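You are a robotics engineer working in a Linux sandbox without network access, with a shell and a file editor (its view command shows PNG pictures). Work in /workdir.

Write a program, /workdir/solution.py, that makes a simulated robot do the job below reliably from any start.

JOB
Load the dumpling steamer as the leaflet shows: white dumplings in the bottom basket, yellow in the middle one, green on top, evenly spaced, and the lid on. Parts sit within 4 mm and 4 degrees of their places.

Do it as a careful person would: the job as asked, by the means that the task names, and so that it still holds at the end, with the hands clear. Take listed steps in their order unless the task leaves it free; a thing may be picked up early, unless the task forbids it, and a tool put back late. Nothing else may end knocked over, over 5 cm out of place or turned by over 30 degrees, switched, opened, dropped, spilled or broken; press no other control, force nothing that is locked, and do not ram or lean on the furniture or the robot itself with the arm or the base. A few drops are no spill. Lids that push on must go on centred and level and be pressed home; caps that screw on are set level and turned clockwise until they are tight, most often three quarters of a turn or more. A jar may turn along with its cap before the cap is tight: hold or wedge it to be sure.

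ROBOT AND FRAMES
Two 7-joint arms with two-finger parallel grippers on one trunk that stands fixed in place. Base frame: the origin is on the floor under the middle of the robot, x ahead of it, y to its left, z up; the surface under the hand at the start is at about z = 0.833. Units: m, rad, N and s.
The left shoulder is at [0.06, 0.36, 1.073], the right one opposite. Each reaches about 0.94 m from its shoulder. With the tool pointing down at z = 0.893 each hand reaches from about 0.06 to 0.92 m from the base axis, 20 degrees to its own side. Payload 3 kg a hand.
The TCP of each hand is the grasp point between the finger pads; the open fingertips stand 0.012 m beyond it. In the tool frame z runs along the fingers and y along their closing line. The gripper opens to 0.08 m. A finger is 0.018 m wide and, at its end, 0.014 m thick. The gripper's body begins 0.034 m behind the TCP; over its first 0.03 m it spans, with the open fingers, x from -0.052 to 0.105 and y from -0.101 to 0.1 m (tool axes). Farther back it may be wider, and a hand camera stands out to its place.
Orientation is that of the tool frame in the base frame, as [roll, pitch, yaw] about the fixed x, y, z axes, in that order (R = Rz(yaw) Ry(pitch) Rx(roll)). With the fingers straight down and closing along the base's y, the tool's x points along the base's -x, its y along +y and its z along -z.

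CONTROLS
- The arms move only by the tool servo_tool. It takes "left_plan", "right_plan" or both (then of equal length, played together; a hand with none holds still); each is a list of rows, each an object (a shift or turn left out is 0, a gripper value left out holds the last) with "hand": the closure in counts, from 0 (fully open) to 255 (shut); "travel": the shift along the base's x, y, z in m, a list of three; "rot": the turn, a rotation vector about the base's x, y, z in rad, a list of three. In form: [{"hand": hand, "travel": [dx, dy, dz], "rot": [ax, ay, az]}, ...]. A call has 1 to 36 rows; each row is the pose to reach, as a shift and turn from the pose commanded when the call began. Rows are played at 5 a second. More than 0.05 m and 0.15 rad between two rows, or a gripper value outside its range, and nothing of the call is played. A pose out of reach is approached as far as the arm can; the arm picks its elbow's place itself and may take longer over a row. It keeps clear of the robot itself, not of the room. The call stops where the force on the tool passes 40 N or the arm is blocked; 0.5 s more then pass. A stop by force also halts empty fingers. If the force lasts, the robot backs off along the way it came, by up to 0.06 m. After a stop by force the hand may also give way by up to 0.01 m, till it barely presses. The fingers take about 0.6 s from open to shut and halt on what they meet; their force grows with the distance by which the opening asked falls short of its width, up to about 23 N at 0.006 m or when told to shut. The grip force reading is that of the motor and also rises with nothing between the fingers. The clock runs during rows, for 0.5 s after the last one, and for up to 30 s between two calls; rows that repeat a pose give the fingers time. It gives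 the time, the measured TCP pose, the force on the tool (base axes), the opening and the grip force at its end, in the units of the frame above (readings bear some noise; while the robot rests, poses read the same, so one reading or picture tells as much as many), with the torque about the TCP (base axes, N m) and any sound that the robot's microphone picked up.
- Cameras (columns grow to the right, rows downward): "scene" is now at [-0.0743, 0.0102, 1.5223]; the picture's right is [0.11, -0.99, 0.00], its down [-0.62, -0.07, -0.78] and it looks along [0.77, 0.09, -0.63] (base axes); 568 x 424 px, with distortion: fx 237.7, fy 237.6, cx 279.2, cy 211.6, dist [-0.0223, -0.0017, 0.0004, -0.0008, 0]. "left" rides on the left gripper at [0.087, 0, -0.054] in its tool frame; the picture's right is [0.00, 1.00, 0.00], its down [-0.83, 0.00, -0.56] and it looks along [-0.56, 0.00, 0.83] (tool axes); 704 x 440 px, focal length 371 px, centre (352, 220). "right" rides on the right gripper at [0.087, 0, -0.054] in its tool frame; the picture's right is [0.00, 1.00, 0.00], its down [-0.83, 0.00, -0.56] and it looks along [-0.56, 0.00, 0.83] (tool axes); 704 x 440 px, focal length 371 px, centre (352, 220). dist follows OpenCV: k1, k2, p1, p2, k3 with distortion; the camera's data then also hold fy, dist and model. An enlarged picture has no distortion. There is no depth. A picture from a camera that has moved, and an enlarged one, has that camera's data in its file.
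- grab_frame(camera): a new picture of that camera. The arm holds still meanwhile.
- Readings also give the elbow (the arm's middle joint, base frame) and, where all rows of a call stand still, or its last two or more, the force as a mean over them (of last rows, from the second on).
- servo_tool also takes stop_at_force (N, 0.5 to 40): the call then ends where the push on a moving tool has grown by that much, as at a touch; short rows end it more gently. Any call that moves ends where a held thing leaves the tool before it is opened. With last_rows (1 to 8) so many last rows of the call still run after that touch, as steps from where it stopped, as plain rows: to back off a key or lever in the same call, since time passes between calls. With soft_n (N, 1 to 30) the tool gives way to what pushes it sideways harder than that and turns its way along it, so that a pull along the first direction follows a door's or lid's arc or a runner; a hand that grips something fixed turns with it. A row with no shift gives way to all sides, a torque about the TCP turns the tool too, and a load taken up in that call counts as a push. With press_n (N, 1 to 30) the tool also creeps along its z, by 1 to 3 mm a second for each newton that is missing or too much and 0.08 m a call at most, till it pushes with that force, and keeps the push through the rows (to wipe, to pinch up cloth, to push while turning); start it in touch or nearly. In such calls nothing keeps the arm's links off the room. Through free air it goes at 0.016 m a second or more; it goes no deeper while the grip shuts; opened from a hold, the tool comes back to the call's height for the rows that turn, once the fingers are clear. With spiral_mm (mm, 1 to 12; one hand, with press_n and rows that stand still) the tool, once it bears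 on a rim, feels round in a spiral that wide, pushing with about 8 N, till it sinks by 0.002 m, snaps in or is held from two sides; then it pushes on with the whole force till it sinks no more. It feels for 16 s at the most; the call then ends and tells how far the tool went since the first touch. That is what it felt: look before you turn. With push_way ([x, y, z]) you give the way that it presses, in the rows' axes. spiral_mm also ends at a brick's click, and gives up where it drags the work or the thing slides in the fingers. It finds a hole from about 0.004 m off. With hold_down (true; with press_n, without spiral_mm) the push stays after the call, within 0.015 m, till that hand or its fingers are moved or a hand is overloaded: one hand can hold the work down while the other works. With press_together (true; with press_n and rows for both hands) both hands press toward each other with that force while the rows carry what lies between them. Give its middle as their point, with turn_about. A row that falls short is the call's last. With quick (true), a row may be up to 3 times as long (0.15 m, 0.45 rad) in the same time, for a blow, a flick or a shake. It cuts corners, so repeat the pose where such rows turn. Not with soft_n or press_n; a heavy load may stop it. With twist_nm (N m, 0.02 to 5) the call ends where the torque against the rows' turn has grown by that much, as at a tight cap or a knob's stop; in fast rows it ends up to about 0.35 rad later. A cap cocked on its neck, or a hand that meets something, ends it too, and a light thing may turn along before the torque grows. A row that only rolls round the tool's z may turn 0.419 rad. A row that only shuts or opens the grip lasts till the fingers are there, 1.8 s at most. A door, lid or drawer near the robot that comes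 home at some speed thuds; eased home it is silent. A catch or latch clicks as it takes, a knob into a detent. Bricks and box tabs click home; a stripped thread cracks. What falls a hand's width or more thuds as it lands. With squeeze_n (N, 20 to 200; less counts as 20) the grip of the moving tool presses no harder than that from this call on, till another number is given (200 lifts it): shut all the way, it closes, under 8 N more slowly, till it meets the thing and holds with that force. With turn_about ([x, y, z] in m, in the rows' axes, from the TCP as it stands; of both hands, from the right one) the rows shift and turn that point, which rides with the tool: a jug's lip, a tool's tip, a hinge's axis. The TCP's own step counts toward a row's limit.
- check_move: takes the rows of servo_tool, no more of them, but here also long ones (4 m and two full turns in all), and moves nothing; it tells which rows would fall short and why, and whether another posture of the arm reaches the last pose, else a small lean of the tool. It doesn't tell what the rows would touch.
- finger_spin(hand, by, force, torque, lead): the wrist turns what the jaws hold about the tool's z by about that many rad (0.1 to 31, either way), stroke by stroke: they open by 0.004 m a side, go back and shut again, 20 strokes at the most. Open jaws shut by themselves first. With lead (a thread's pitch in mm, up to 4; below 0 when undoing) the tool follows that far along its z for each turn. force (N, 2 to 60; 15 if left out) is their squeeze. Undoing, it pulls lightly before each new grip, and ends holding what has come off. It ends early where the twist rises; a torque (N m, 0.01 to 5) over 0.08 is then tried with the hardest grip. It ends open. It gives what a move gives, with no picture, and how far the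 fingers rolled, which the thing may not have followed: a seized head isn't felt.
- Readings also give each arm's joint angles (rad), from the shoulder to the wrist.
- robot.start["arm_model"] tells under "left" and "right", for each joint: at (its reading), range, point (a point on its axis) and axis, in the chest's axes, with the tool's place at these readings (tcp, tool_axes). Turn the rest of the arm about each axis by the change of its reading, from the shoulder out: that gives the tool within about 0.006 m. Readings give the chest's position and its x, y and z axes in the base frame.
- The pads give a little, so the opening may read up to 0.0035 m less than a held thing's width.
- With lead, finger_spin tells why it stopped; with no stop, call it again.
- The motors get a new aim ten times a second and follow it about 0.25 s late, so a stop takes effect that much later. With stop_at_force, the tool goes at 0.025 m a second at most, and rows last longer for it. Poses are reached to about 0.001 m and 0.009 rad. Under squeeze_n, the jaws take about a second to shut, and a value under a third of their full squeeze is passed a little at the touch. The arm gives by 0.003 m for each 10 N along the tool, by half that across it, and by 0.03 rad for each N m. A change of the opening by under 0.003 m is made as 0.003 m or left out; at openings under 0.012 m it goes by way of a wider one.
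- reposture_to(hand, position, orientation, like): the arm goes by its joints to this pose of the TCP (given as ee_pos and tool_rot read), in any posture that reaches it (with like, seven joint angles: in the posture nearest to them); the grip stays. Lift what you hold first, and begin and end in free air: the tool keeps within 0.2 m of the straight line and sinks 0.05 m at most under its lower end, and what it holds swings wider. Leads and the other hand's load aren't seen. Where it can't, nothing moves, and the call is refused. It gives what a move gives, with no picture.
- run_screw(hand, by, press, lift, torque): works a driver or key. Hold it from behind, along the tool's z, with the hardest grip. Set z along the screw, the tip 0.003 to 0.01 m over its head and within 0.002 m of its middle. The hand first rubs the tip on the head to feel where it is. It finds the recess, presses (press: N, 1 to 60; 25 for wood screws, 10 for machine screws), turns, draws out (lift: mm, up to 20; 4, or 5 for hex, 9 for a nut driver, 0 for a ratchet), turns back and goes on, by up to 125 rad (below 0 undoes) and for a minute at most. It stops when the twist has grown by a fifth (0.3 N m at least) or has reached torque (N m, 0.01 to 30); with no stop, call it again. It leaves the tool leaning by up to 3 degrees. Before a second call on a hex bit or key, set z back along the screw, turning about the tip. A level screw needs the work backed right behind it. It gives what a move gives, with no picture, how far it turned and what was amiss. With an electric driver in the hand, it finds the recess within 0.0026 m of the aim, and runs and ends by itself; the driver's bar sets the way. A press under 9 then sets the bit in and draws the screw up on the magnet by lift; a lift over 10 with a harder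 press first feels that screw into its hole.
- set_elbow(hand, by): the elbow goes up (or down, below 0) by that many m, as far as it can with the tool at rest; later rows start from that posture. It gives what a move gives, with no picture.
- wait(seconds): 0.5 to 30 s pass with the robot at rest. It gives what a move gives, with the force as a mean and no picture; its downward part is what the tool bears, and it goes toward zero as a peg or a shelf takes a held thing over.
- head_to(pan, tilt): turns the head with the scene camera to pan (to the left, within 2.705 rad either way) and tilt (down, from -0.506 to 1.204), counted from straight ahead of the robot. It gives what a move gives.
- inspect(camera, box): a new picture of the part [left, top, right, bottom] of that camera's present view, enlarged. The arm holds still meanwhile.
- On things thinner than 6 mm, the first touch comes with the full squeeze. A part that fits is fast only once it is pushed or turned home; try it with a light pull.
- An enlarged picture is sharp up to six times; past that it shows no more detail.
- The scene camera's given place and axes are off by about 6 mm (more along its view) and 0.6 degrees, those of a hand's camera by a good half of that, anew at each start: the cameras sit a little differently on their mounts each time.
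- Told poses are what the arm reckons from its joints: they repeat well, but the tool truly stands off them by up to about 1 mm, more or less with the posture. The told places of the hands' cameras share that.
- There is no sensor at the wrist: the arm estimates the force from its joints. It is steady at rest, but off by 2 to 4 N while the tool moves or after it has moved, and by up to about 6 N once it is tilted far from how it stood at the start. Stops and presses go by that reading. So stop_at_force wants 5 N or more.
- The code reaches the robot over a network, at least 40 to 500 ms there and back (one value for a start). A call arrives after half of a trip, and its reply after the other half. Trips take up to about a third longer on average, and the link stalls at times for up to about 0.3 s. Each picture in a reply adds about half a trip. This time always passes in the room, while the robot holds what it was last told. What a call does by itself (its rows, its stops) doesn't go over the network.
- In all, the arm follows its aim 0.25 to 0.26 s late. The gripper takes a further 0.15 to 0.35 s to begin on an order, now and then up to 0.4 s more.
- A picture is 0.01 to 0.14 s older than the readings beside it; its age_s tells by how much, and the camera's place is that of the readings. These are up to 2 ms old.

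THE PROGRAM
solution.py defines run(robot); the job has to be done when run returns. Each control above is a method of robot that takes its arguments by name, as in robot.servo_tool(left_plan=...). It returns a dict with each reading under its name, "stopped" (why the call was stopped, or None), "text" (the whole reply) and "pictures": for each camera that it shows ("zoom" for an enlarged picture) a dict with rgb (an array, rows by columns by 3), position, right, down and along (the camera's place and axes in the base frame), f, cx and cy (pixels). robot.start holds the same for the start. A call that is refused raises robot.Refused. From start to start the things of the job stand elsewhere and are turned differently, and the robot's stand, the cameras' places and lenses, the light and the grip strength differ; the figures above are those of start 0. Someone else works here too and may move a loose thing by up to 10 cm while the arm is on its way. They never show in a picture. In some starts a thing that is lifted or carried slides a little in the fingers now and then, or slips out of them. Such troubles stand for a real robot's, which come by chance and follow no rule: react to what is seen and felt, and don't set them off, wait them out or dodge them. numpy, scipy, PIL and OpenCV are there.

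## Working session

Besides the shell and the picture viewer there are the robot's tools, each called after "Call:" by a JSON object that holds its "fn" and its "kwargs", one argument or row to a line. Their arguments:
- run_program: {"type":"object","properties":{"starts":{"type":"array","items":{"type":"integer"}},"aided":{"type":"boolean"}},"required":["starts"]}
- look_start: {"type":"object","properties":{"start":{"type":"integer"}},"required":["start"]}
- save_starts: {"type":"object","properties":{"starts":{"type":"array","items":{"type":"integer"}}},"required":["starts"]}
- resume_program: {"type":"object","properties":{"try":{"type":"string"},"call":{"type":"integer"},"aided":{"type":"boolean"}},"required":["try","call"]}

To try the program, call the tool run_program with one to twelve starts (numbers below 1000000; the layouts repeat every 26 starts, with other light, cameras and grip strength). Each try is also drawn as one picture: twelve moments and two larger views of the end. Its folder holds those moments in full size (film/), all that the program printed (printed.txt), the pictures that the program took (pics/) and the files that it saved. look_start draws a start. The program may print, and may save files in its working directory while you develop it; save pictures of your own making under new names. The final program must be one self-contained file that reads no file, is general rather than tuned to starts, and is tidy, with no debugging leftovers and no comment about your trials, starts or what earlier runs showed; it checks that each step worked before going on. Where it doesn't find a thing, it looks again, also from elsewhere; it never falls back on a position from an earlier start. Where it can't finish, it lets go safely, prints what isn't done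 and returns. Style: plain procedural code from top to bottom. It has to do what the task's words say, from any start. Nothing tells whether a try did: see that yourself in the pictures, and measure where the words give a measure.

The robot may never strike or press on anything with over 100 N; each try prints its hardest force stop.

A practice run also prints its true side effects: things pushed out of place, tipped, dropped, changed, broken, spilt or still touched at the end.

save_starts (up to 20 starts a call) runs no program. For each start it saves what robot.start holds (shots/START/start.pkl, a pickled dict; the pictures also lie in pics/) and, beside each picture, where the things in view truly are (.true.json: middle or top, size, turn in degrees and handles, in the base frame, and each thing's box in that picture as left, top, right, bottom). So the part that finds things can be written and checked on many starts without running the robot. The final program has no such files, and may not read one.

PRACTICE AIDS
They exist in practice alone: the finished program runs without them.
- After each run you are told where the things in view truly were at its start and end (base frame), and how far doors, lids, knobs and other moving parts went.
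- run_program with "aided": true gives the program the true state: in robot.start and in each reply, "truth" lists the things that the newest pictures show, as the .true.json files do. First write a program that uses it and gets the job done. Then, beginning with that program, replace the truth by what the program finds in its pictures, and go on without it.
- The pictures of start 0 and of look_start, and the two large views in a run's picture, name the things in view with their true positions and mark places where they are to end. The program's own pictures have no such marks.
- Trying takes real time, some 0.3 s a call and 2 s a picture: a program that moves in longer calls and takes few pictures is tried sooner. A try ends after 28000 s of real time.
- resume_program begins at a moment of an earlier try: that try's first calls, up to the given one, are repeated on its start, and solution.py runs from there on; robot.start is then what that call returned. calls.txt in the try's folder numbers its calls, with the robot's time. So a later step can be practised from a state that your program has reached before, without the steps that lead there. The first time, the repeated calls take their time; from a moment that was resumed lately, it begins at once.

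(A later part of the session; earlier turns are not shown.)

Call:
{"fn": "run_program", "kwargs": {
  "starts": [1,4,7,14,21,24],
  "aided": true
}}

```text
start 1: the program ran to its end; ended at 73 s after 48 calls; force stops 0; side effects: none; picture: runs/013_start1/film.png
truly, at the start (base frame, m): bamboo basket middle [0.66, 0.176, 0.861], turned -89.0 degrees; white dumpling middle [0.61, -0.151, 0.847], turned -148.0 degrees; white dumpling middle [0.751, -0.196, 0.855], turned -53.0 degrees; white dumpling middle [0.783, -0.343, 0.847], turned 64.0 degrees; bamboo basket middle [0.84, 0.18, 0.861], turned -55.0 degrees; yellow dumpling middle [0.685, -0.193, 0.855], turned -93.0 degrees; yellow dumpling middle [0.748, -0.262, 0.855], turned -53.0 degrees; yellow dumpling middle [0.82, -0.133, 0.855], turned -13.0 degrees; bamboo basket middle [0.752, 0.333, 0.861], turned -20.0 degrees; green dumpling middle [0.682, -0.259, 0.855], turned -93.0 degrees; green dumpling middle [0.754, -0.13, 0.855], turned -53.0 degrees; green dumpling middle [0.817, -0.199, 0.855], turned -13.0 degrees; bamboo lid middle [0.966, -0.232, 0.854], turned -71.0 degrees; steamer pot middle [0.76, 0.015, 0.868], turned 0.0 degrees; dumpling board middle [0.751, -0.196, 0.837], turned -93.0 degrees
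truly, at the end (base frame, m): bamboo basket middle [0.66, 0.176, 0.861], turned -89.0 degrees; white dumpling middle [0.61, -0.151, 0.847], turned -148.0 degrees; white dumpling middle [0.751, -0.196, 0.855], turned -53.0 degrees; white dumpling middle [0.783, -0.343, 0.847], turned 64.0 degrees; bamboo basket middle [0.84, 0.18, 0.861], turned -55.0 degrees; yellow dumpling middle [0.685, -0.193, 0.855], turned -93.0 degrees; yellow dumpling middle [0.748, -0.262, 0.855], turned -53.0 degrees; yellow dumpling middle [0.82, -0.133, 0.855], turned -13.0 degrees; bamboo basket middle [0.752, 0.333, 0.861], turned -20.0 degrees; green dumpling middle [0.682, -0.259, 0.855], turned -93.0 degrees; green dumpling middle [0.754, -0.13, 0.855], turned -53.0 degrees; green dumpling middle [0.817, -0.199, 0.855], turned -13.0 degrees; bamboo lid middle [0.965, -0.232, 0.854], turned -71.0 degrees; dumpling board middle [0.751, -0.196, 0.837], turned -93.0 degrees; steamer pot middle [0.76, 0.015, 0.868], turned 0.0 degrees; steamer leaflet middle [1.096, 0.107, 0.966], turned -93.0 degrees
232  0.873] -> [0.9623, -0.2319, 0.8719] [-3.138, -0.794, 0.141] None [] 59.4
time_s: 59.4
left_ee_pos: [0.4995, 0.42, 1.1494]
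left_tool_rot: [3.14, 0.0, -3.14]
left_wrist_force: [-1.1, -1.1, 1.1]
left_ft_torque: [0.09, -0.07, -0.06]
left_opening: 0.08
left_finger_force: 0.1
left_joint angles: [0.031, -0.367, -0.145, 2.25, -0.056, 1.255, -0.086]
left_elbow: [0.0231, 0.373, 1.3969]
right_ee_pos: [0.9623, -0.2319, 0.8719]
right_tool_rot: [-3.138, -0.794, 0.141]
right_wrist_force: [-1.3, 0.0, 0.2]
right_ft_torque: [-0.04, 0.11, 0.02]
right_opening: 0.0397
right_finger_force: 0.1
right_joint angles: [-0.031, 1.374, 0.372, 0.71, -0.611, 0.321, -2.885]
right_elbow: [0.386, -0.3399, 1.0601]
right joints allow a turn about the tool's z of: [5.585, -0.873]
chest position: [-0.0001, 0.0002, 1.073]
chest axes: [[1.0, 0.0, 0.0001], [0.0, 1.0, -0.0001], [-0.0001, 0.0001, 1.0]]
head pan, tilt: [0.086, 0.705]
right grip 255 asked 0.0000 -> 0.0232 21.2 [-1.4, -0.2, 0.0] None 61.0
right go [ 0.962 -0.232  0.9  ] -> [0.962, -0.2322, 0.8978] [-3.14, -0.799, 0.143] None [] 62.1
right go [ 0.926 -0.232  0.98 ] -> [0.926, -0.2316, 0.9824] [-3.138, -0.803, 0.133] None [] 64.2
[{'name': 'bamboo lid', 'centre': [0.93, -0.231, 0.965], 'size': [0.145, 0.145, 0.043], 'yaw': -72.0, 'tilt': 0, 'foot_top_z': [0.942, 0.987]}] time_s: 64.2
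left_ee_pos: [0.4994, 0.4199, 1.1494]
left_tool_rot: [3.14, 0.0, -3.14]
left_wrist_force: [-0.8, -1.1, 1.3]
left_ft_torque: [0.16, -0.08, 0.08]
left_opening: 0.08
left_finger_force: 0.0
left_joint angles: [0.031, -0.367, -0.145, 2.25, -0.056, 1.255, -0.086]
left_elbow: [0.0231, 0.373, 1.3969]
right_ee_pos: [0.926, -0.2316, 0.9824]
right_tool_rot: [-3.138, -0.803, 0.133]
right_wrist_force: [-0.6, 0.8, -1.7]
right_ft_torque: [-0.17, 0.14, 0.14]
right_opening: 0.0232
right_finger_force: 20.9
right_joint angles: [-0.11, 0.948, 0.342, 1.203, -0.67, 0.26, -2.714]
right_elbow: [0.3632, -0.366, 1.1939]
right joints allow a turn about the tool's z of: [5.76, -1.047]
chest position: [-0.0002, 0.0001, 1.073]
chest axes: [[1.0, -0.0001, 0.0001], [0.0001, 1.0, 0.0], [-0.0001, 0.0, 1.0]]
head pan, tilt: [0.086, 0.707]
right go [ 0.962 -0.232  0.9  ] -> [0.9627, -0.232, 0.9] [-3.14, -0.803, 0.135] None [] 67.2
right go [ 0.962 -0.232  0.873] -> [0.9616, -0.2316, 0.8733] [3.136, -0.801, 0.146] None [] 69.1
right grip 130 asked 0.0392 -> 0.0394 0.1 [-0.9, 0.4, 1.1] None 70.6
right go [ 0.956 -0.232  0.95 ] -> [0.9555, -0.232, 0.9503] [3.136, -0.801, 0.145] None [] 72.4

start 4: the program ran to its end; ended at 68 s after 48 calls; force stops 0; side effects: none; picture: runs/013_start4/film.png
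truly, at the start (base frame, m): bamboo basket middle [0.665, 0.33, 0.861], turned -90.0 degrees; white dumpling middle [0.596, 0.034, 0.852], turned 170.0 degrees; white dumpling middle [0.701, -0.048, 0.855], turned -50.0 degrees; white dumpling middle [0.767, -0.114, 0.855], turned -10.0 degrees; bamboo basket middle [0.862, 0.335, 0.861], turned -69.0 degrees; yellow dumpling middle [0.624, -0.045, 0.855], turned 22.0 degrees; yellow dumpling middle [0.701, -0.114, 0.855], turned -50.0 degrees; yellow dumpling middle [0.766, 0.018, 0.855], turned -10.0 degrees; bamboo basket middle [0.781, 0.483, 0.861], turned -16.0 degrees; green dumpling middle [0.635, -0.115, 0.855], turned -90.0 degrees; green dumpling middle [0.7, 0.018, 0.855], turned -50.0 degrees; green dumpling middle [0.767, -0.048, 0.855], turned -10.0 degrees; bamboo lid middle [0.884, -0.061, 0.854], turned -89.0 degrees; steamer pot middle [0.76, 0.165, 0.868], turned 0.0 degrees; dumpling board middle [0.701, -0.048, 0.837], turned -90.0 degrees
truly, at the end (base frame, m): bamboo basket middle [0.665, 0.33, 0.861], turned -90.0 degrees; white dumpling middle [0.596, 0.034, 0.852], turned 170.0 degrees; white dumpling middle [0.701, -0.048, 0.855], turned -50.0 degrees; white dumpling middle [0.767, -0.114, 0.855], turned -10.0 degrees; bamboo basket middle [0.862, 0.335, 0.861], turned -69.0 degrees; yellow dumpling middle [0.624, -0.045, 0.855], turned 22.0 degrees; yellow dumpling middle [0.701, -0.114, 0.855], turned -50.0 degrees; yellow dumpling middle [0.766, 0.018, 0.855], turned -10.0 degrees; bamboo basket middle [0.781, 0.483, 0.861], turned -16.0 degrees; green dumpling middle [0.635, -0.115, 0.855], turned -90.0 degrees; green dumpling middle [0.7, 0.018, 0.855], turned -50.0 degrees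; green dumpling middle [0.767, -0.048, 0.855], turned -10.0 degrees; bamboo lid middle [0.884, -0.06, 0.854], turned -90.0 degrees; dumpling board middle [0.701, -0.048, 0.837], turned -90.0 degrees; steamer pot middle [0.76, 0.165, 0.868], turned 0.0 degrees; steamer leaflet middle [1.108, 0.136, 0.966], turned -98.0 degrees
52.1
right go [ 0.88  -0.061  0.873] -> [0.8801, -0.0615, 0.873] [-3.133, -0.805, 0.345] None [] 54.8
time_s: 54.8
left_ee_pos: [0.4998, 0.4199, 1.1506]
left_tool_rot: [-3.14, 0.0, 3.141]
left_wrist_force: [0.5, -0.6, -0.2]
left_ft_torque: [0.15, -0.12, -0.1]
left_opening: 0.08
left_finger_force: 0.1
left_joint angles: [0.012, -0.365, -0.131, 2.246, -0.047, 1.258, -0.094]
left_elbow: [0.0241, 0.371, 1.397]
right_ee_pos: [0.8801, -0.0615, 0.873]
right_tool_rot: [-3.133, -0.805, 0.345]
right_wrist_force: [-1.2, -0.1, -2.0]
right_ft_torque: [0.13, -0.48, 0.04]
right_opening: 0.0391
right_finger_force: 0.1
right_joint angles: [0.073, 1.161, 0.356, 1.101, -0.918, 0.162, -2.55]
right_elbow: [0.378, -0.3079, 1.1279]
right joints allow a turn about the tool's z of: [5.934, -1.222]
chest position: [-0.0002, 0.0002, 1.073]
chest axes: [[1.0, 0.0, 0.0], [0.0, 1.0, 0.0], [0.0, 0.0, 1.0]]
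head pan, tilt: [0.18, 0.712]
right grip 255 asked 0.0000 -> 0.0229 32.1 [-1.0, 0.0, -1.5] None 56.1
right go [ 0.88  -0.061  0.9  ] -> [0.8798, -0.0599, 0.9004] [3.14, -0.8, 0.345] None [] 57.3
right go [ 0.844 -0.061  0.98 ] -> [0.8439, -0.0614, 0.9808] [3.141, -0.799, 0.349] None [] 59.8
[{'name': 'bamboo lid', 'centre': [0.848, -0.06, 0.962], 'size': [0.145, 0.145, 0.043], 'yaw': -90.0, 'tilt': 0, 'foot_top_z': [0.94, 0.984]}] time_s: 59.8
left_ee_pos: [0.4999, 0.42, 1.1505]
left_tool_rot: [-3.14, 0.0, 3.141]
left_wrist_force: [-0.1, 0.0, -0.8]
left_ft_torque: [0.05, -0.14, 0.03]
left_opening: 0.08
left_finger_force: 0.1
left_joint angles: [0.012, -0.365, -0.131, 2.246, -0.047, 1.258, -0.094]
left_elbow: [0.0241, 0.371, 1.397]
right_ee_pos: [0.8439, -0.0614, 0.9808]
right_tool_rot: [3.141, -0.799, 0.349]
right_wrist_force: [-1.7, -1.2, -0.2]
right_ft_torque: [0.15, -0.24, 0.07]
right_opening: 0.0229
right_finger_force: 31.9
right_joint angles: [0.003, 0.841, 0.412, 1.405, -0.913, 0.209, -2.501]
right_elbow: [0.346, -0.3259, 1.2271]
right joints allow a turn about the tool's z of: [5.934, -1.222]
chest position: [-0.0002, 0.0002, 1.073]
chest axes: [[1.0, 0.0, 0.0], [0.0, 1.0, 0.0], [0.0, 0.0, 1.0]]
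head pan, tilt: [0.18, 0.712]
right go [ 0.88  -0.061  0.9  ] -> [0.88, -0.0612, 0.8991] [3.141, -0.799, 0.349] None [] 63.2
right go [ 0.88  -0.061  0.873] -> [0.8801, -0.0615, 0.8733] [-3.14, -0.799, 0.349] None [] 65.0
right grip 130 asked 0.0392 -> 0.0391 0.0 [-1.1, 0.2, -0.1] None 66.2
right go [ 0.874 -0.061  0.95 ] -> [0.8739, -0.0612, 0.9502] [-3.14, -0.799, 0.349] None [] 67.8

start 7: the program ran to its end; ended at 58 s after 48 calls; force stops 0; side effects: none; picture: runs/013_start7/film.png
truly, at the start (base frame, m): bamboo basket middle [0.665, 0.18, 0.861], turned -90.0 degrees; white dumpling middle [0.611, -0.135, 0.855], turned -90.0 degrees; white dumpling middle [0.677, -0.201, 0.855], turned -50.0 degrees; white dumpling middle [0.763, -0.291, 0.855], turned 50.0 degrees; bamboo basket middle [0.84, 0.18, 0.861], turned -55.0 degrees; yellow dumpling middle [0.611, -0.201, 0.855], turned -90.0 degrees; yellow dumpling middle [0.677, -0.267, 0.855], turned -50.0 degrees; yellow dumpling middle [0.743, -0.134, 0.855], turned -10.0 degrees; bamboo basket middle [0.752, 0.333, 0.861], turned -20.0 degrees; green dumpling middle [0.611, -0.267, 0.855], turned -90.0 degrees; green dumpling middle [0.677, -0.135, 0.855], turned -50.0 degrees; green dumpling middle [0.743, -0.2, 0.855], turned -10.0 degrees; bamboo lid middle [0.907, -0.246, 0.854], turned -104.0 degrees; steamer pot middle [0.76, 0.015, 0.868], turned 0.0 degrees; dumpling board middle [0.677, -0.201, 0.837], turned -90.0 degrees
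truly, at the end (base frame, m): bamboo basket middle [0.665, 0.18, 0.861], turned -90.0 degrees; white dumpling middle [0.611, -0.135, 0.855], turned -90.0 degrees; white dumpling middle [0.677, -0.201, 0.855], turned -50.0 degrees; white dumpling middle [0.763, -0.291, 0.855], turned 50.0 degrees; bamboo basket middle [0.84, 0.18, 0.861], turned -55.0 degrees; yellow dumpling middle [0.611, -0.201, 0.855], turned -90.0 degrees; yellow dumpling middle [0.677, -0.267, 0.855], turned -50.0 degrees; yellow dumpling middle [0.743, -0.134, 0.855], turned -10.0 degrees; bamboo basket middle [0.752, 0.333, 0.861], turned -20.0 degrees; green dumpling middle [0.611, -0.267, 0.855], turned -90.0 degrees; green dumpling middle [0.677, -0.135, 0.855], turned -50.0 degrees; green dumpling middle [0.743, -0.2, 0.855], turned -10.0 degrees; bamboo lid middle [0.907, -0.247, 0.854], turned -105.0 degrees; dumpling board middle [0.677, -0.201, 0.837], turned -90.0 degrees; steamer pot middle [0.76, 0.015, 0.868], turned 0.0 degrees; steamer leaflet middle [1.082, 0.085, 0.966], turned -89.0 degrees
  0.873] -> [0.9027, -0.2457, 0.8723] [3.142, -0.801, 0.134] None [] 47.8
time_s: 47.8
left_ee_pos: [0.5016, 0.4189, 1.1504]
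left_tool_rot: [3.138, 0.0, 3.14]
left_wrist_force: [-0.8, 0.1, 1.0]
left_ft_torque: [-0.17, -0.12, -0.01]
left_opening: 0.0799
left_finger_force: 0.0
left_joint angles: [0.035, -0.361, -0.147, 2.243, -0.058, 1.258, -0.086]
left_elbow: [0.025, 0.3728, 1.397]
right_ee_pos: [0.9027, -0.2457, 0.8723]
right_tool_rot: [3.142, -0.801, 0.134]
right_wrist_force: [-0.2, 1.7, -0.7]
right_ft_torque: [-0.16, -0.14, -0.35]
right_opening: 0.0388
right_finger_force: 0.0
right_joint angles: [-0.042, 1.044, 0.157, 1.278, -0.74, 0.037, -2.566]
right_elbow: [0.374, -0.36, 1.161]
right joints allow a turn about the tool's z of: [5.934, -1.222]
chest position: [0.0002, -0.0001, 1.073]
chest axes: [[1.0, 0.0, 0.0], [0.0, 1.0, 0.0], [0.0, 0.0, 1.0]]
head pan, tilt: [0.127, 0.471]
right grip 255 asked 0.0000 -> 0.0232 21.9 [-0.1, 1.7, -0.8] None 48.8
right go [ 0.903 -0.246  0.9  ] -> [0.9031, -0.2465, 0.8997] [3.141, -0.794, 0.135] None [] 49.6
right go [ 0.867 -0.246  0.98 ] -> [0.8673, -0.2455, 0.9805] [-3.14, -0.799, 0.133] None [] 51.2
[{'name': 'bamboo lid', 'centre': [0.872, -0.245, 0.963], 'size': [0.145, 0.145, 0.043], 'yaw': -105.0, 'tilt': 0, 'foot_top_z': [0.941, 0.984]}] time_s: 51.2
left_ee_pos: [0.5016, 0.4187, 1.1504]
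left_tool_rot: [3.138, 0.0, 3.14]
left_wrist_force: [-0.1, -0.7, 1.0]
left_ft_torque: [-0.08, -0.05, -0.05]
left_opening: 0.0799
left_finger_force: 0.2
left_joint angles: [0.035, -0.361, -0.147, 2.243, -0.058, 1.258, -0.086]
left_elbow: [0.025, 0.3728, 1.397]
right_ee_pos: [0.8673, -0.2455, 0.9805]
right_tool_rot: [-3.14, -0.799, 0.133]
right_wrist_force: [-0.8, -1.1, 0.1]
right_ft_torque: [0.03, -0.09, 0.16]
right_opening: 0.0232
right_finger_force: 21.8
right_joint angles: [-0.122, 0.737, 0.25, 1.55, -0.749, 0.099, -2.56]
right_elbow: [0.3319, -0.3731, 1.2541]
right joints allow a turn about the tool's z of: [5.934, -1.396]
chest position: [-0.0, -0.0001, 1.073]
chest axes: [[1.0, -0.0001, 0.0001], [0.0001, 1.0, 0.0], [-0.0001, 0.0, 1.0]]
head pan, tilt: [0.127, 0.471]
right go [ 0.903 -0.246  0.9  ] -> [0.9034, -0.2456, 0.9008] [-3.142, -0.806, 0.133] None [] 53.1
right go [ 0.903 -0.246  0.873] -> [0.9025, -0.2468, 0.8723] [-3.142, -0.799, 0.131] None [] 55.1
right grip 130 asked 0.0392 -> 0.0393 0.0 [-1.0, -1.2, 1.7] None 56.3
right go [ 0.897 -0.246  0.95 ] -> [0.8969, -0.246, 0.9489] [-3.142, -0.798, 0.133] None [] 57.7

start 14: the program ran to its end; ended at 58 s after 48 calls; force stops 0; side effects: none; picture: runs/013_start14/film.png
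truly, at the start (base frame, m): bamboo basket middle [0.665, 0.23, 0.861], turned -90.0 degrees; white dumpling middle [0.585, -0.045, 0.851], turned 9.0 degrees; white dumpling middle [0.686, -0.142, 0.855], turned -55.0 degrees; white dumpling middle [0.775, -0.295, 0.847], turned -60.0 degrees; bamboo basket middle [0.84, 0.23, 0.861], turned -55.0 degrees; yellow dumpling middle [0.62, -0.137, 0.855], turned -95.0 degrees; yellow dumpling middle [0.68, -0.208, 0.855], turned -55.0 degrees; yellow dumpling middle [0.757, -0.082, 0.855], turned -15.0 degrees; bamboo basket middle [0.752, 0.383, 0.861], turned -20.0 degrees; green dumpling middle [0.615, -0.203, 0.855], turned -95.0 degrees; green dumpling middle [0.691, -0.077, 0.855], turned -55.0 degrees; green dumpling middle [0.751, -0.148, 0.855], turned -15.0 degrees; bamboo lid middle [0.964, -0.213, 0.854], turned 129.0 degrees; steamer pot middle [0.76, 0.065, 0.868], turned 0.0 degrees; dumpling board middle [0.686, -0.142, 0.837], turned -95.0 degrees
truly, at the end (base frame, m): bamboo basket middle [0.665, 0.23, 0.861], turned -90.0 degrees; white dumpling middle [0.585, -0.045, 0.851], turned 9.0 degrees; white dumpling middle [0.686, -0.142, 0.855], turned -55.0 degrees; white dumpling middle [0.775, -0.295, 0.847], turned -60.0 degrees; bamboo basket middle [0.84, 0.23, 0.861], turned -55.0 degrees; yellow dumpling middle [0.62, -0.137, 0.855], turned -95.0 degrees; yellow dumpling middle [0.68, -0.208, 0.855], turned -55.0 degrees; yellow dumpling middle [0.757, -0.082, 0.855], turned -15.0 degrees; bamboo basket middle [0.752, 0.383, 0.861], turned -20.0 degrees; green dumpling middle [0.615, -0.203, 0.855], turned -95.0 degrees; green dumpling middle [0.691, -0.077, 0.855], turned -55.0 degrees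; green dumpling middle [0.751, -0.148, 0.855], turned -15.0 degrees; bamboo lid middle [0.963, -0.212, 0.854], turned 128.0 degrees; dumpling board middle [0.686, -0.142, 0.837], turned -95.0 degrees; steamer pot middle [0.76, 0.065, 0.868], turned 0.0 degrees; steamer leaflet middle [1.097, 0.151, 0.966], turned -101.0 degrees
0.96  -0.213  0.873] -> [0.9603, -0.2132, 0.874] [-3.138, -0.801, 0.164] None [] 47.2
time_s: 47.2
left_ee_pos: [0.4998, 0.4195, 1.1498]
left_tool_rot: [3.14, 0.0, -3.14]
left_wrist_force: [-0.2, -0.3, -0.5]
left_ft_torque: [-0.03, -0.09, -0.06]
left_opening: 0.0801
left_finger_force: 0.1
left_joint angles: [0.054, -0.368, -0.164, 2.248, -0.065, 1.257, -0.079]
left_elbow: [0.0231, 0.3759, 1.3971]
right_ee_pos: [0.9603, -0.2132, 0.874]
right_tool_rot: [-3.138, -0.801, 0.164]
right_wrist_force: [-1.5, -0.5, 0.3]
right_ft_torque: [-0.16, -0.18, -0.02]
right_opening: 0.0396
right_finger_force: 0.0
right_joint angles: [-0.035, 1.391, 0.44, 0.691, -0.707, 0.337, -2.854]
right_elbow: [0.3849, -0.3359, 1.056]
right joints allow a turn about the tool's z of: [5.585, -0.873]
chest position: [-0.0001, 0.0, 1.0732]
chest axes: [[1.0, 0.0, 0.0001], [0.0, 1.0, 0.0], [-0.0001, 0.0, 1.0]]
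head pan, tilt: [0.056, 0.693]
right grip 255 asked 0.0000 -> 0.0231 41.5 [-1.7, -0.6, 0.0] None 48.4
right go [ 0.96  -0.213  0.9  ] -> [0.9595, -0.2126, 0.9002] [-3.14, -0.801, 0.164] None [] 49.4
right go [ 0.924 -0.213  0.98 ] -> [0.9245, -0.2126, 0.9807] [-3.138, -0.801, 0.153] None [] 51.5
[{'name': 'bamboo lid', 'centre': [0.928, -0.212, 0.962], 'size': [0.145, 0.145, 0.043], 'yaw': 128.0, 'tilt': 0, 'foot_top_z': [0.94, 0.983]}] time_s: 51.5
left_ee_pos: [0.5, 0.4194, 1.1498]
left_tool_rot: [3.14, 0.0, -3.14]
left_wrist_force: [0.3, -0.2, -0.1]
left_ft_torque: [0.07, -0.15, -0.04]
left_opening: 0.0801
left_finger_force: 0.0
left_joint angles: [0.054, -0.368, -0.164, 2.248, -0.065, 1.257, -0.079]
left_elbow: [0.0231, 0.3759, 1.3971]
right_ee_pos: [0.9245, -0.2126, 0.9807]
right_tool_rot: [-3.138, -0.801, 0.153]
right_wrist_force: [-1.1, 0.7, -1.4]
right_ft_torque: [-0.06, -0.11, -0.24]
right_opening: 0.0231
right_finger_force: 40.9
right_joint angles: [-0.129, 0.972, 0.408, 1.18, -0.768, 0.288, -2.669]
right_elbow: [0.3649, -0.366, 1.188]
right joints allow a turn about the tool's z of: [5.76, -1.047]
chest position: [0.0, 0.0, 1.0732]
chest axes: [[1.0, 0.0, 0.0], [0.0, 1.0, 0.0], [0.0, 0.0, 1.0]]
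head pan, tilt: [0.056, 0.693]
right go [ 0.96  -0.213  0.9  ] -> [0.9603, -0.2129, 0.8999] [3.133, -0.799, 0.168] None [] 53.5
right go [ 0.96  -0.213  0.873] -> [0.9601, -0.213, 0.8737] [-3.14, -0.799, 0.159] None [] 55.2
right grip 130 asked 0.0392 -> 0.039 0.1 [-2.5, -0.9, -0.6] None 56.5
right go [ 0.954 -0.213  0.95 ] -> [0.954, -0.213, 0.9498] [-3.14, -0.798, 0.159] None [] 57.9

start 21: the program ran to its end; ended at 55 s after 48 calls; force stops 0; side effects: none; picture: runs/013_start21/film.png
truly, at the start (base frame, m): bamboo basket middle [0.665, 0.23, 0.861], turned -90.0 degrees; white dumpling middle [0.606, -0.061, 0.855], turned -32.0 degrees; white dumpling middle [0.676, -0.135, 0.855], turned -54.0 degrees; white dumpling middle [0.738, -0.205, 0.855], turned -14.0 degrees; bamboo basket middle [0.84, 0.23, 0.861], turned -55.0 degrees; yellow dumpling middle [0.611, -0.131, 0.855], turned -94.0 degrees; yellow dumpling middle [0.672, -0.201, 0.855], turned -54.0 degrees; yellow dumpling middle [0.747, -0.074, 0.855], turned -14.0 degrees; bamboo basket middle [0.759, 0.391, 0.861], turned -20.0 degrees; green dumpling middle [0.606, -0.196, 0.855], turned -94.0 degrees; green dumpling middle [0.681, -0.069, 0.855], turned -54.0 degrees; green dumpling middle [0.742, -0.14, 0.855], turned -14.0 degrees; bamboo lid middle [0.952, -0.136, 0.854], turned 94.0 degrees; steamer pot middle [0.76, 0.065, 0.868], turned 0.0 degrees; dumpling board middle [0.676, -0.135, 0.837], turned -94.0 degrees
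truly, at the end (base frame, m): bamboo basket middle [0.665, 0.23, 0.861], turned -90.0 degrees; white dumpling middle [0.606, -0.061, 0.855], turned -32.0 degrees; white dumpling middle [0.676, -0.135, 0.855], turned -54.0 degrees; white dumpling middle [0.738, -0.205, 0.855], turned -14.0 degrees; bamboo basket middle [0.84, 0.23, 0.861], turned -55.0 degrees; yellow dumpling middle [0.611, -0.131, 0.855], turned -94.0 degrees; yellow dumpling middle [0.672, -0.201, 0.855], turned -54.0 degrees; yellow dumpling middle [0.747, -0.074, 0.855], turned -14.0 degrees; bamboo basket middle [0.759, 0.391, 0.861], turned -20.0 degrees; green dumpling middle [0.606, -0.196, 0.855], turned -94.0 degrees; green dumpling middle [0.681, -0.069, 0.855], turned -54.0 degrees; green dumpling middle [0.742, -0.14, 0.855], turned -14.0 degrees; bamboo lid middle [0.953, -0.135, 0.854], turned 95.0 degrees; steamer pot middle [0.76, 0.065, 0.868], turned 0.0 degrees; dumpling board middle [0.676, -0.135, 0.837], turned -94.0 degrees; steamer leaflet middle [1.084, 0.2, 0.966], turned -82.0 degrees
8]
left_wrist_force: [1.6, -0.4, -0.5]
left_ft_torque: [-0.13, 0.03, 0.03]
left_opening: 0.0799
left_finger_force: 0.0
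left_joint angles: [0.016, -0.365, -0.133, 2.248, -0.049, 1.255, -0.096]
left_elbow: [0.0242, 0.3719, 1.3971]
right_ee_pos: [0.9477, -0.1366, 0.8733]
right_tool_rot: [3.14, -0.803, 0.248]
right_wrist_force: [-0.5, 0.5, -1.0]
right_ft_torque: [-0.03, 0.25, 0.17]
right_opening: 0.0389
right_finger_force: 0.1
right_joint angles: [0.073, 1.428, 0.435, 0.618, -0.674, 0.361, -2.889]
right_elbow: [0.3801, -0.302, 1.0441]
right joints allow a turn about the tool's z of: [5.411, -0.698]
chest position: [0.0002, -0.0001, 1.073]
chest axes: [[1.0, 0.0, 0.0], [0.0, 1.0, 0.0], [0.0, 0.0, 1.0]]
head pan, tilt: [0.134, 0.686]
right grip 255 asked 0.0000 -> 0.0231 41.2 [0.2, 1.1, -0.5] None 46.1
right go [ 0.948 -0.136  0.9  ] -> [0.9484, -0.1356, 0.9003] [3.135, -0.803, 0.253] None [] 47.0
right go [ 0.912 -0.136  0.98 ] -> [0.9113, -0.1362, 0.9796] [-3.135, -0.801, 0.241] None [] 48.5
[{'name': 'bamboo lid', 'centre': [0.916, -0.136, 0.961], 'size': [0.145, 0.145, 0.043], 'yaw': 94.0, 'tilt': 0, 'foot_top_z': [0.94, 0.983]}] time_s: 48.5
left_ee_pos: [0.5001, 0.4197, 1.15]
left_tool_rot: [-3.141, 0.002, 3.138]
left_wrist_force: [0.7, 0.3, -1.1]
left_ft_torque: [-0.15, -0.15, 0.01]
left_opening: 0.0799
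left_finger_force: 0.0
left_joint angles: [0.016, -0.365, -0.133, 2.248, -0.049, 1.255, -0.096]
left_elbow: [0.0242, 0.3719, 1.3971]
right_ee_pos: [0.9113, -0.1362, 0.9796]
right_tool_rot: [-3.135, -0.801, 0.241]
right_wrist_force: [0.9, 2.4, -1.2]
right_ft_torque: [-0.13, 0.3, 0.14]
right_opening: 0.0231
right_finger_force: 40.8
right_joint angles: [-0.031, 0.986, 0.405, 1.157, -0.745, 0.291, -2.688]
right_elbow: [0.3661, -0.337, 1.1839]
right joints allow a turn about the tool's z of: [5.76, -1.047]
chest position: [0.0001, -0.0001, 1.073]
chest axes: [[1.0, -0.0001, 0.0001], [0.0001, 1.0, 0.0], [-0.0001, 0.0, 1.0]]
head pan, tilt: [0.134, 0.686]
right go [ 0.948 -0.136  0.9  ] -> [0.9483, -0.1361, 0.9001] [-3.141, -0.794, 0.246] None [] 50.3
right go [ 0.948 -0.136  0.873] -> [0.9487, -0.1356, 0.8802] [3.138, -0.805, 0.248] stopped in row 3 (right hand): the force on the tool changed by as much as was asked; the commanded pose now lies on the row's line, as far along as the tool got [] 52.3
right grip 130 asked 0.0392 -> 0.0389 0.1 [0.2, 2.1, 0.0] None 53.5
right go [ 0.942 -0.136  0.95 ] -> [0.9414, -0.1361, 0.9492] [3.136, -0.797, 0.248] None [] 54.8

start 24: the program ran to its end; ended at 62 s after 48 calls; force stops 0; side effects: none; picture: runs/013_start24/film.png
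truly, at the start (base frame, m): bamboo basket middle [0.665, 0.13, 0.861], turned -90.0 degrees; white dumpling middle [0.593, -0.178, 0.851], turned -36.0 degrees; white dumpling middle [0.69, -0.276, 0.855], turned -56.0 degrees; white dumpling middle [0.825, -0.351, 0.847], turned -168.0 degrees; bamboo basket middle [0.84, 0.13, 0.861], turned -55.0 degrees; yellow dumpling middle [0.625, -0.269, 0.855], turned -96.0 degrees; yellow dumpling middle [0.683, -0.342, 0.855], turned -56.0 degrees; yellow dumpling middle [0.763, -0.217, 0.855], turned -16.0 degrees; bamboo basket middle [0.749, 0.287, 0.861], turned -20.0 degrees; green dumpling middle [0.618, -0.335, 0.855], turned -96.0 degrees; green dumpling middle [0.697, -0.211, 0.855], turned -56.0 degrees; green dumpling middle [0.756, -0.283, 0.855], turned -16.0 degrees; bamboo lid middle [0.94, -0.322, 0.854], turned 0.0 degrees; steamer pot middle [0.76, -0.035, 0.868], turned 0.0 degrees; dumpling board middle [0.69, -0.276, 0.837], turned -96.0 degrees
truly, at the end (base frame, m): bamboo basket middle [0.665, 0.13, 0.861], turned -90.0 degrees; white dumpling middle [0.593, -0.178, 0.851], turned -36.0 degrees; white dumpling middle [0.69, -0.276, 0.855], turned -56.0 degrees; white dumpling middle [0.825, -0.351, 0.847], turned -168.0 degrees; bamboo basket middle [0.84, 0.13, 0.861], turned -55.0 degrees; yellow dumpling middle [0.625, -0.269, 0.855], turned -96.0 degrees; yellow dumpling middle [0.683, -0.342, 0.855], turned -56.0 degrees; yellow dumpling middle [0.763, -0.217, 0.855], turned -16.0 degrees; bamboo basket middle [0.749, 0.287, 0.861], turned -20.0 degrees; green dumpling middle [0.618, -0.335, 0.855], turned -96.0 degrees; green dumpling middle [0.697, -0.211, 0.855], turned -56.0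 degrees; green dumpling middle [0.756, -0.283, 0.855], turned -16.0 degrees; bamboo lid middle [0.94, -0.322, 0.854], turned 0.0 degrees; dumpling board middle [0.69, -0.276, 0.837], turned -96.0 degrees; steamer pot middle [0.76, -0.035, 0.868], turned 0.0 degrees; steamer leaflet middle [1.071, 0.067, 0.966], turned -92.0 degrees
36 -0.322  0.873] -> [0.9358, -0.3219, 0.8733] [-3.136, -0.801, 0.042] None [] 50.6
time_s: 50.6
left_ee_pos: [0.4999, 0.4198, 1.1501]
left_tool_rot: [-3.14, 0.0, 3.141]
left_wrist_force: [0.3, 1.2, -2.4]
left_ft_torque: [-0.17, 0.15, -0.04]
left_opening: 0.0801
left_finger_force: 0.2
left_joint angles: [0.154, -0.375, -0.253, 2.248, -0.094, 1.26, -0.054]
left_elbow: [0.0219, 0.3868, 1.3961]
right_ee_pos: [0.9358, -0.3219, 0.8733]
right_tool_rot: [-3.136, -0.801, 0.042]
right_wrist_force: [0.1, -3.4, 0.9]
right_ft_torque: [0.3, 0.1, 0.24]
right_opening: 0.0389
right_finger_force: 0.1
right_joint angles: [-0.122, 1.138, 0.197, 1.117, -0.581, 0.112, -2.747]
right_elbow: [0.38, -0.3828, 1.132]
right joints allow a turn about the tool's z of: [5.934, -1.047]
chest position: [-0.0001, 0.0001, 1.0731]
chest axes: [[1.0, 0.0, 0.0], [0.0, 1.0, 0.0], [0.0, 0.0, 1.0]]
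head pan, tilt: [0.005, 0.705]
right grip 255 asked 0.0000 -> 0.0231 37.9 [-0.8, -2.7, 1.0] None 51.7
right go [ 0.936 -0.322  0.9  ] -> [0.9366, -0.3215, 0.9] [3.138, -0.801, 0.047] None [] 53.4
right go [ 0.9   -0.322  0.98 ] -> [0.8992, -0.3224, 0.98] [-3.131, -0.794, 0.036] None [] 54.8
[{'name': 'bamboo lid', 'centre': [0.904, -0.321, 0.962], 'size': [0.145, 0.145, 0.043], 'yaw': 0.0, 'tilt': 1, 'foot_top_z': [0.939, 0.985]}] time_s: 54.8
left_ee_pos: [0.5001, 0.4197, 1.1501]
left_tool_rot: [-3.138, 0.0, 3.141]
left_wrist_force: [2.7, -1.2, -1.3]
left_ft_torque: [0.09, 0.45, -0.08]
left_opening: 0.0801
left_finger_force: 0.1
left_joint angles: [0.154, -0.375, -0.253, 2.248, -0.094, 1.26, -0.054]
left_elbow: [0.0219, 0.3868, 1.3961]
right_ee_pos: [0.8992, -0.3224, 0.98]
right_tool_rot: [-3.131, -0.794, 0.036]
right_wrist_force: [0.5, -2.8, -1.0]
right_ft_torque: [0.32, -0.08, 0.32]
right_opening: 0.0229
right_finger_force: 37.7
right_joint angles: [-0.194, 0.806, 0.255, 1.436, -0.602, 0.145, -2.712]
right_elbow: [0.3421, -0.3941, 1.2339]
right joints allow a turn about the tool's z of: [5.934, -1.222]
chest position: [0.0001, 0.0, 1.0731]
chest axes: [[1.0, 0.0, -0.0002], [0.0, 1.0, 0.0001], [0.0002, -0.0001, 1.0]]
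head pan, tilt: [0.005, 0.705]
right go [ 0.936 -0.322  0.9  ] -> [0.9369, -0.3218, 0.9005] [3.14, -0.805, 0.037] None [] 57.1
right go [ 0.936 -0.322  0.873] -> [0.9359, -0.322, 0.8732] [3.136, -0.805, 0.049] None [] 59.6
right grip 130 asked 0.0392 -> 0.0389 0.1 [-0.9, -2.6, 1.5] None 60.9
right go [ 0.93  -0.322  0.95 ] -> [0.9295, -0.3219, 0.9498] [-3.134, -0.797, 0.04] None [] 62.3
```

```bash
cd /workdir; ls; ls runs; ls runs/013_start1; cat scratch/base.py; cat scratch/mont.py
```

```text
pics
runs
scratch
shots
solution.py
start0
002_start1
004_start0
005_start0
006_start0
007_start0
008_start0
008_start15
009_start0
009_start15
010_start15
010_start8
011_start15
012_start11
012_start25
012_start6
013_start1
013_start14
013_start21
013_start24
013_start4
013_start7
calls.txt
f_left_a.pkl
f_left_b.pkl
f_right_a.pkl
f_right_b.pkl
film
film.png
pics
printed.txt
solution.py
v00.pkl
v01.pkl
v02.pkl
v03.pkl
v04.pkl
v05.pkl
v06.pkl
v07.pkl
v08.pkl
v09.pkl
v10.pkl
v11.pkl
v12.pkl
v13.pkl
v14.pkl
v15.pkl
import numpy as np, json, pickle
from scipy.spatial.transform import Rotation as Rot
from PIL import Image
DOWN = np.diag([-1.0, 1.0, -1.0])
def pose(r, h):
    return np.array(r[h+'_ee_pos']), Rot.from_euler('xyz', r[h+'_tool_rot']).as_matrix()
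def Rz(a): return Rot.from_euler('z', a).as_matrix()
def Ry(a): return Rot.from_euler('y', a).as_matrix()
def Rx(a): return Rot.from_euler('x', a).as_matrix()
class S: last=None
def go(robot, h, p, R, step=0.04, hand=None, **kw):
    p0, R0 = pose(S.last, h)
    d = np.array(p)-p0; rv = Rot.from_matrix(R@R0.T).as_rotvec()
    n = int(max(1, np.ceil(np.linalg.norm(d)/step), np.ceil(np.linalg.norm(rv)/0.13)))
    rows=[{'travel':(d*(i+1)/n).tolist(),'rot':(rv*(i+1)/n).tolist()} for i in range(n)]
    if hand is not None:
        for r in rows: r['hand']=hand
    r = robot.servo_tool(**{h+'_plan':rows}, **kw)
    S.last=r
    print(h, 'go', np.round(p,4), '->', r[h+'_ee_pos'], r[h+'_tool_rot'], r['stopped'], list(r.get('pictures',{}).keys()), r['time_s'])
    return r
def proj(pic,P):
    d=np.array(P)-pic['position']; z=d@pic['along']
    return pic['cx']+pic['f']*(d@pic['right'])/z, pic['cy']+pic['f']*(d@pic['down'])/z
def zoom(robot,cam,pic,P,w,name):
    W,H=(568,424) if cam=='scene' else (704,440)
    u,v=proj(pic,P); h=w*H/W
    l=float(np.clip(u-w/2,0,W-w)); t=float(np.clip(v-h/2,0,H-h))
    r=robot.inspect(camera=cam,box=[int(l),int(t),int(l+w),int(t+h)])
    z=r['pictures']['zoom']; Image.fromarray(z['rgb']).save(name+'.png'); pickle.dump(z,open(name+'.pkl','wb'))
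    return z
def snap(robot,cam,name,show=None):
    r=robot.grab_frame(camera=cam); pic=r['pictures'][cam]
    pic['reply']={k:v for k,v in r.items() if k!='pictures'}
    Image.fromarray(pic['rgb']).save(name+'.png'); pickle.dump(pic,open(name+'.pkl','wb'))
    if show: print('   truth',[(t['name'],t['centre'],t['yaw'],t['tilt'],t['foot_top_z']) for t in r['truth'] if show in t['name']])
    return pic
def grip(robot,h,c,rows=3,**kw):
    r=robot.servo_tool(**{h+'_plan':[{'hand':c}]*rows},**kw); S.last=r
    print(h,'grip',c,'asked %.4f'%(0.08*(1-c/255)),'->',r[h+'_opening'],r[h+'_finger_force'],r[h+'_wrist_force'],r['stopped'],r['time_s'])
    return r
def tool(yaw,tilt=0.0): return Rz(yaw)@Ry(-tilt)@DOWN
import sys
from PIL import Image
def mont(files,out,cols=2,rot=0,w=None):
    ims=[Image.open(f).convert('RGB').rotate(rot) for f in files]
    if w: ims=[i.resize((w,int(i.height*w/i.width)),Image.LANCZOS) for i in ims]
    W=max(i.width for i in ims);H=max(i.height for i in ims)
    S=Image.new('RGB',(W*cols,H*((len(ims)+cols-1)//cols)))
    for k,i in enumerate(ims): S.paste(i,((k%cols)*W,(k//cols)*H))
    S.save(out)
if __name__=='__main__':
    mont(sys.argv[5:],sys.argv[1],int(sys.argv[2]),int(sys.argv[3]),int(sys.argv[4]))
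```

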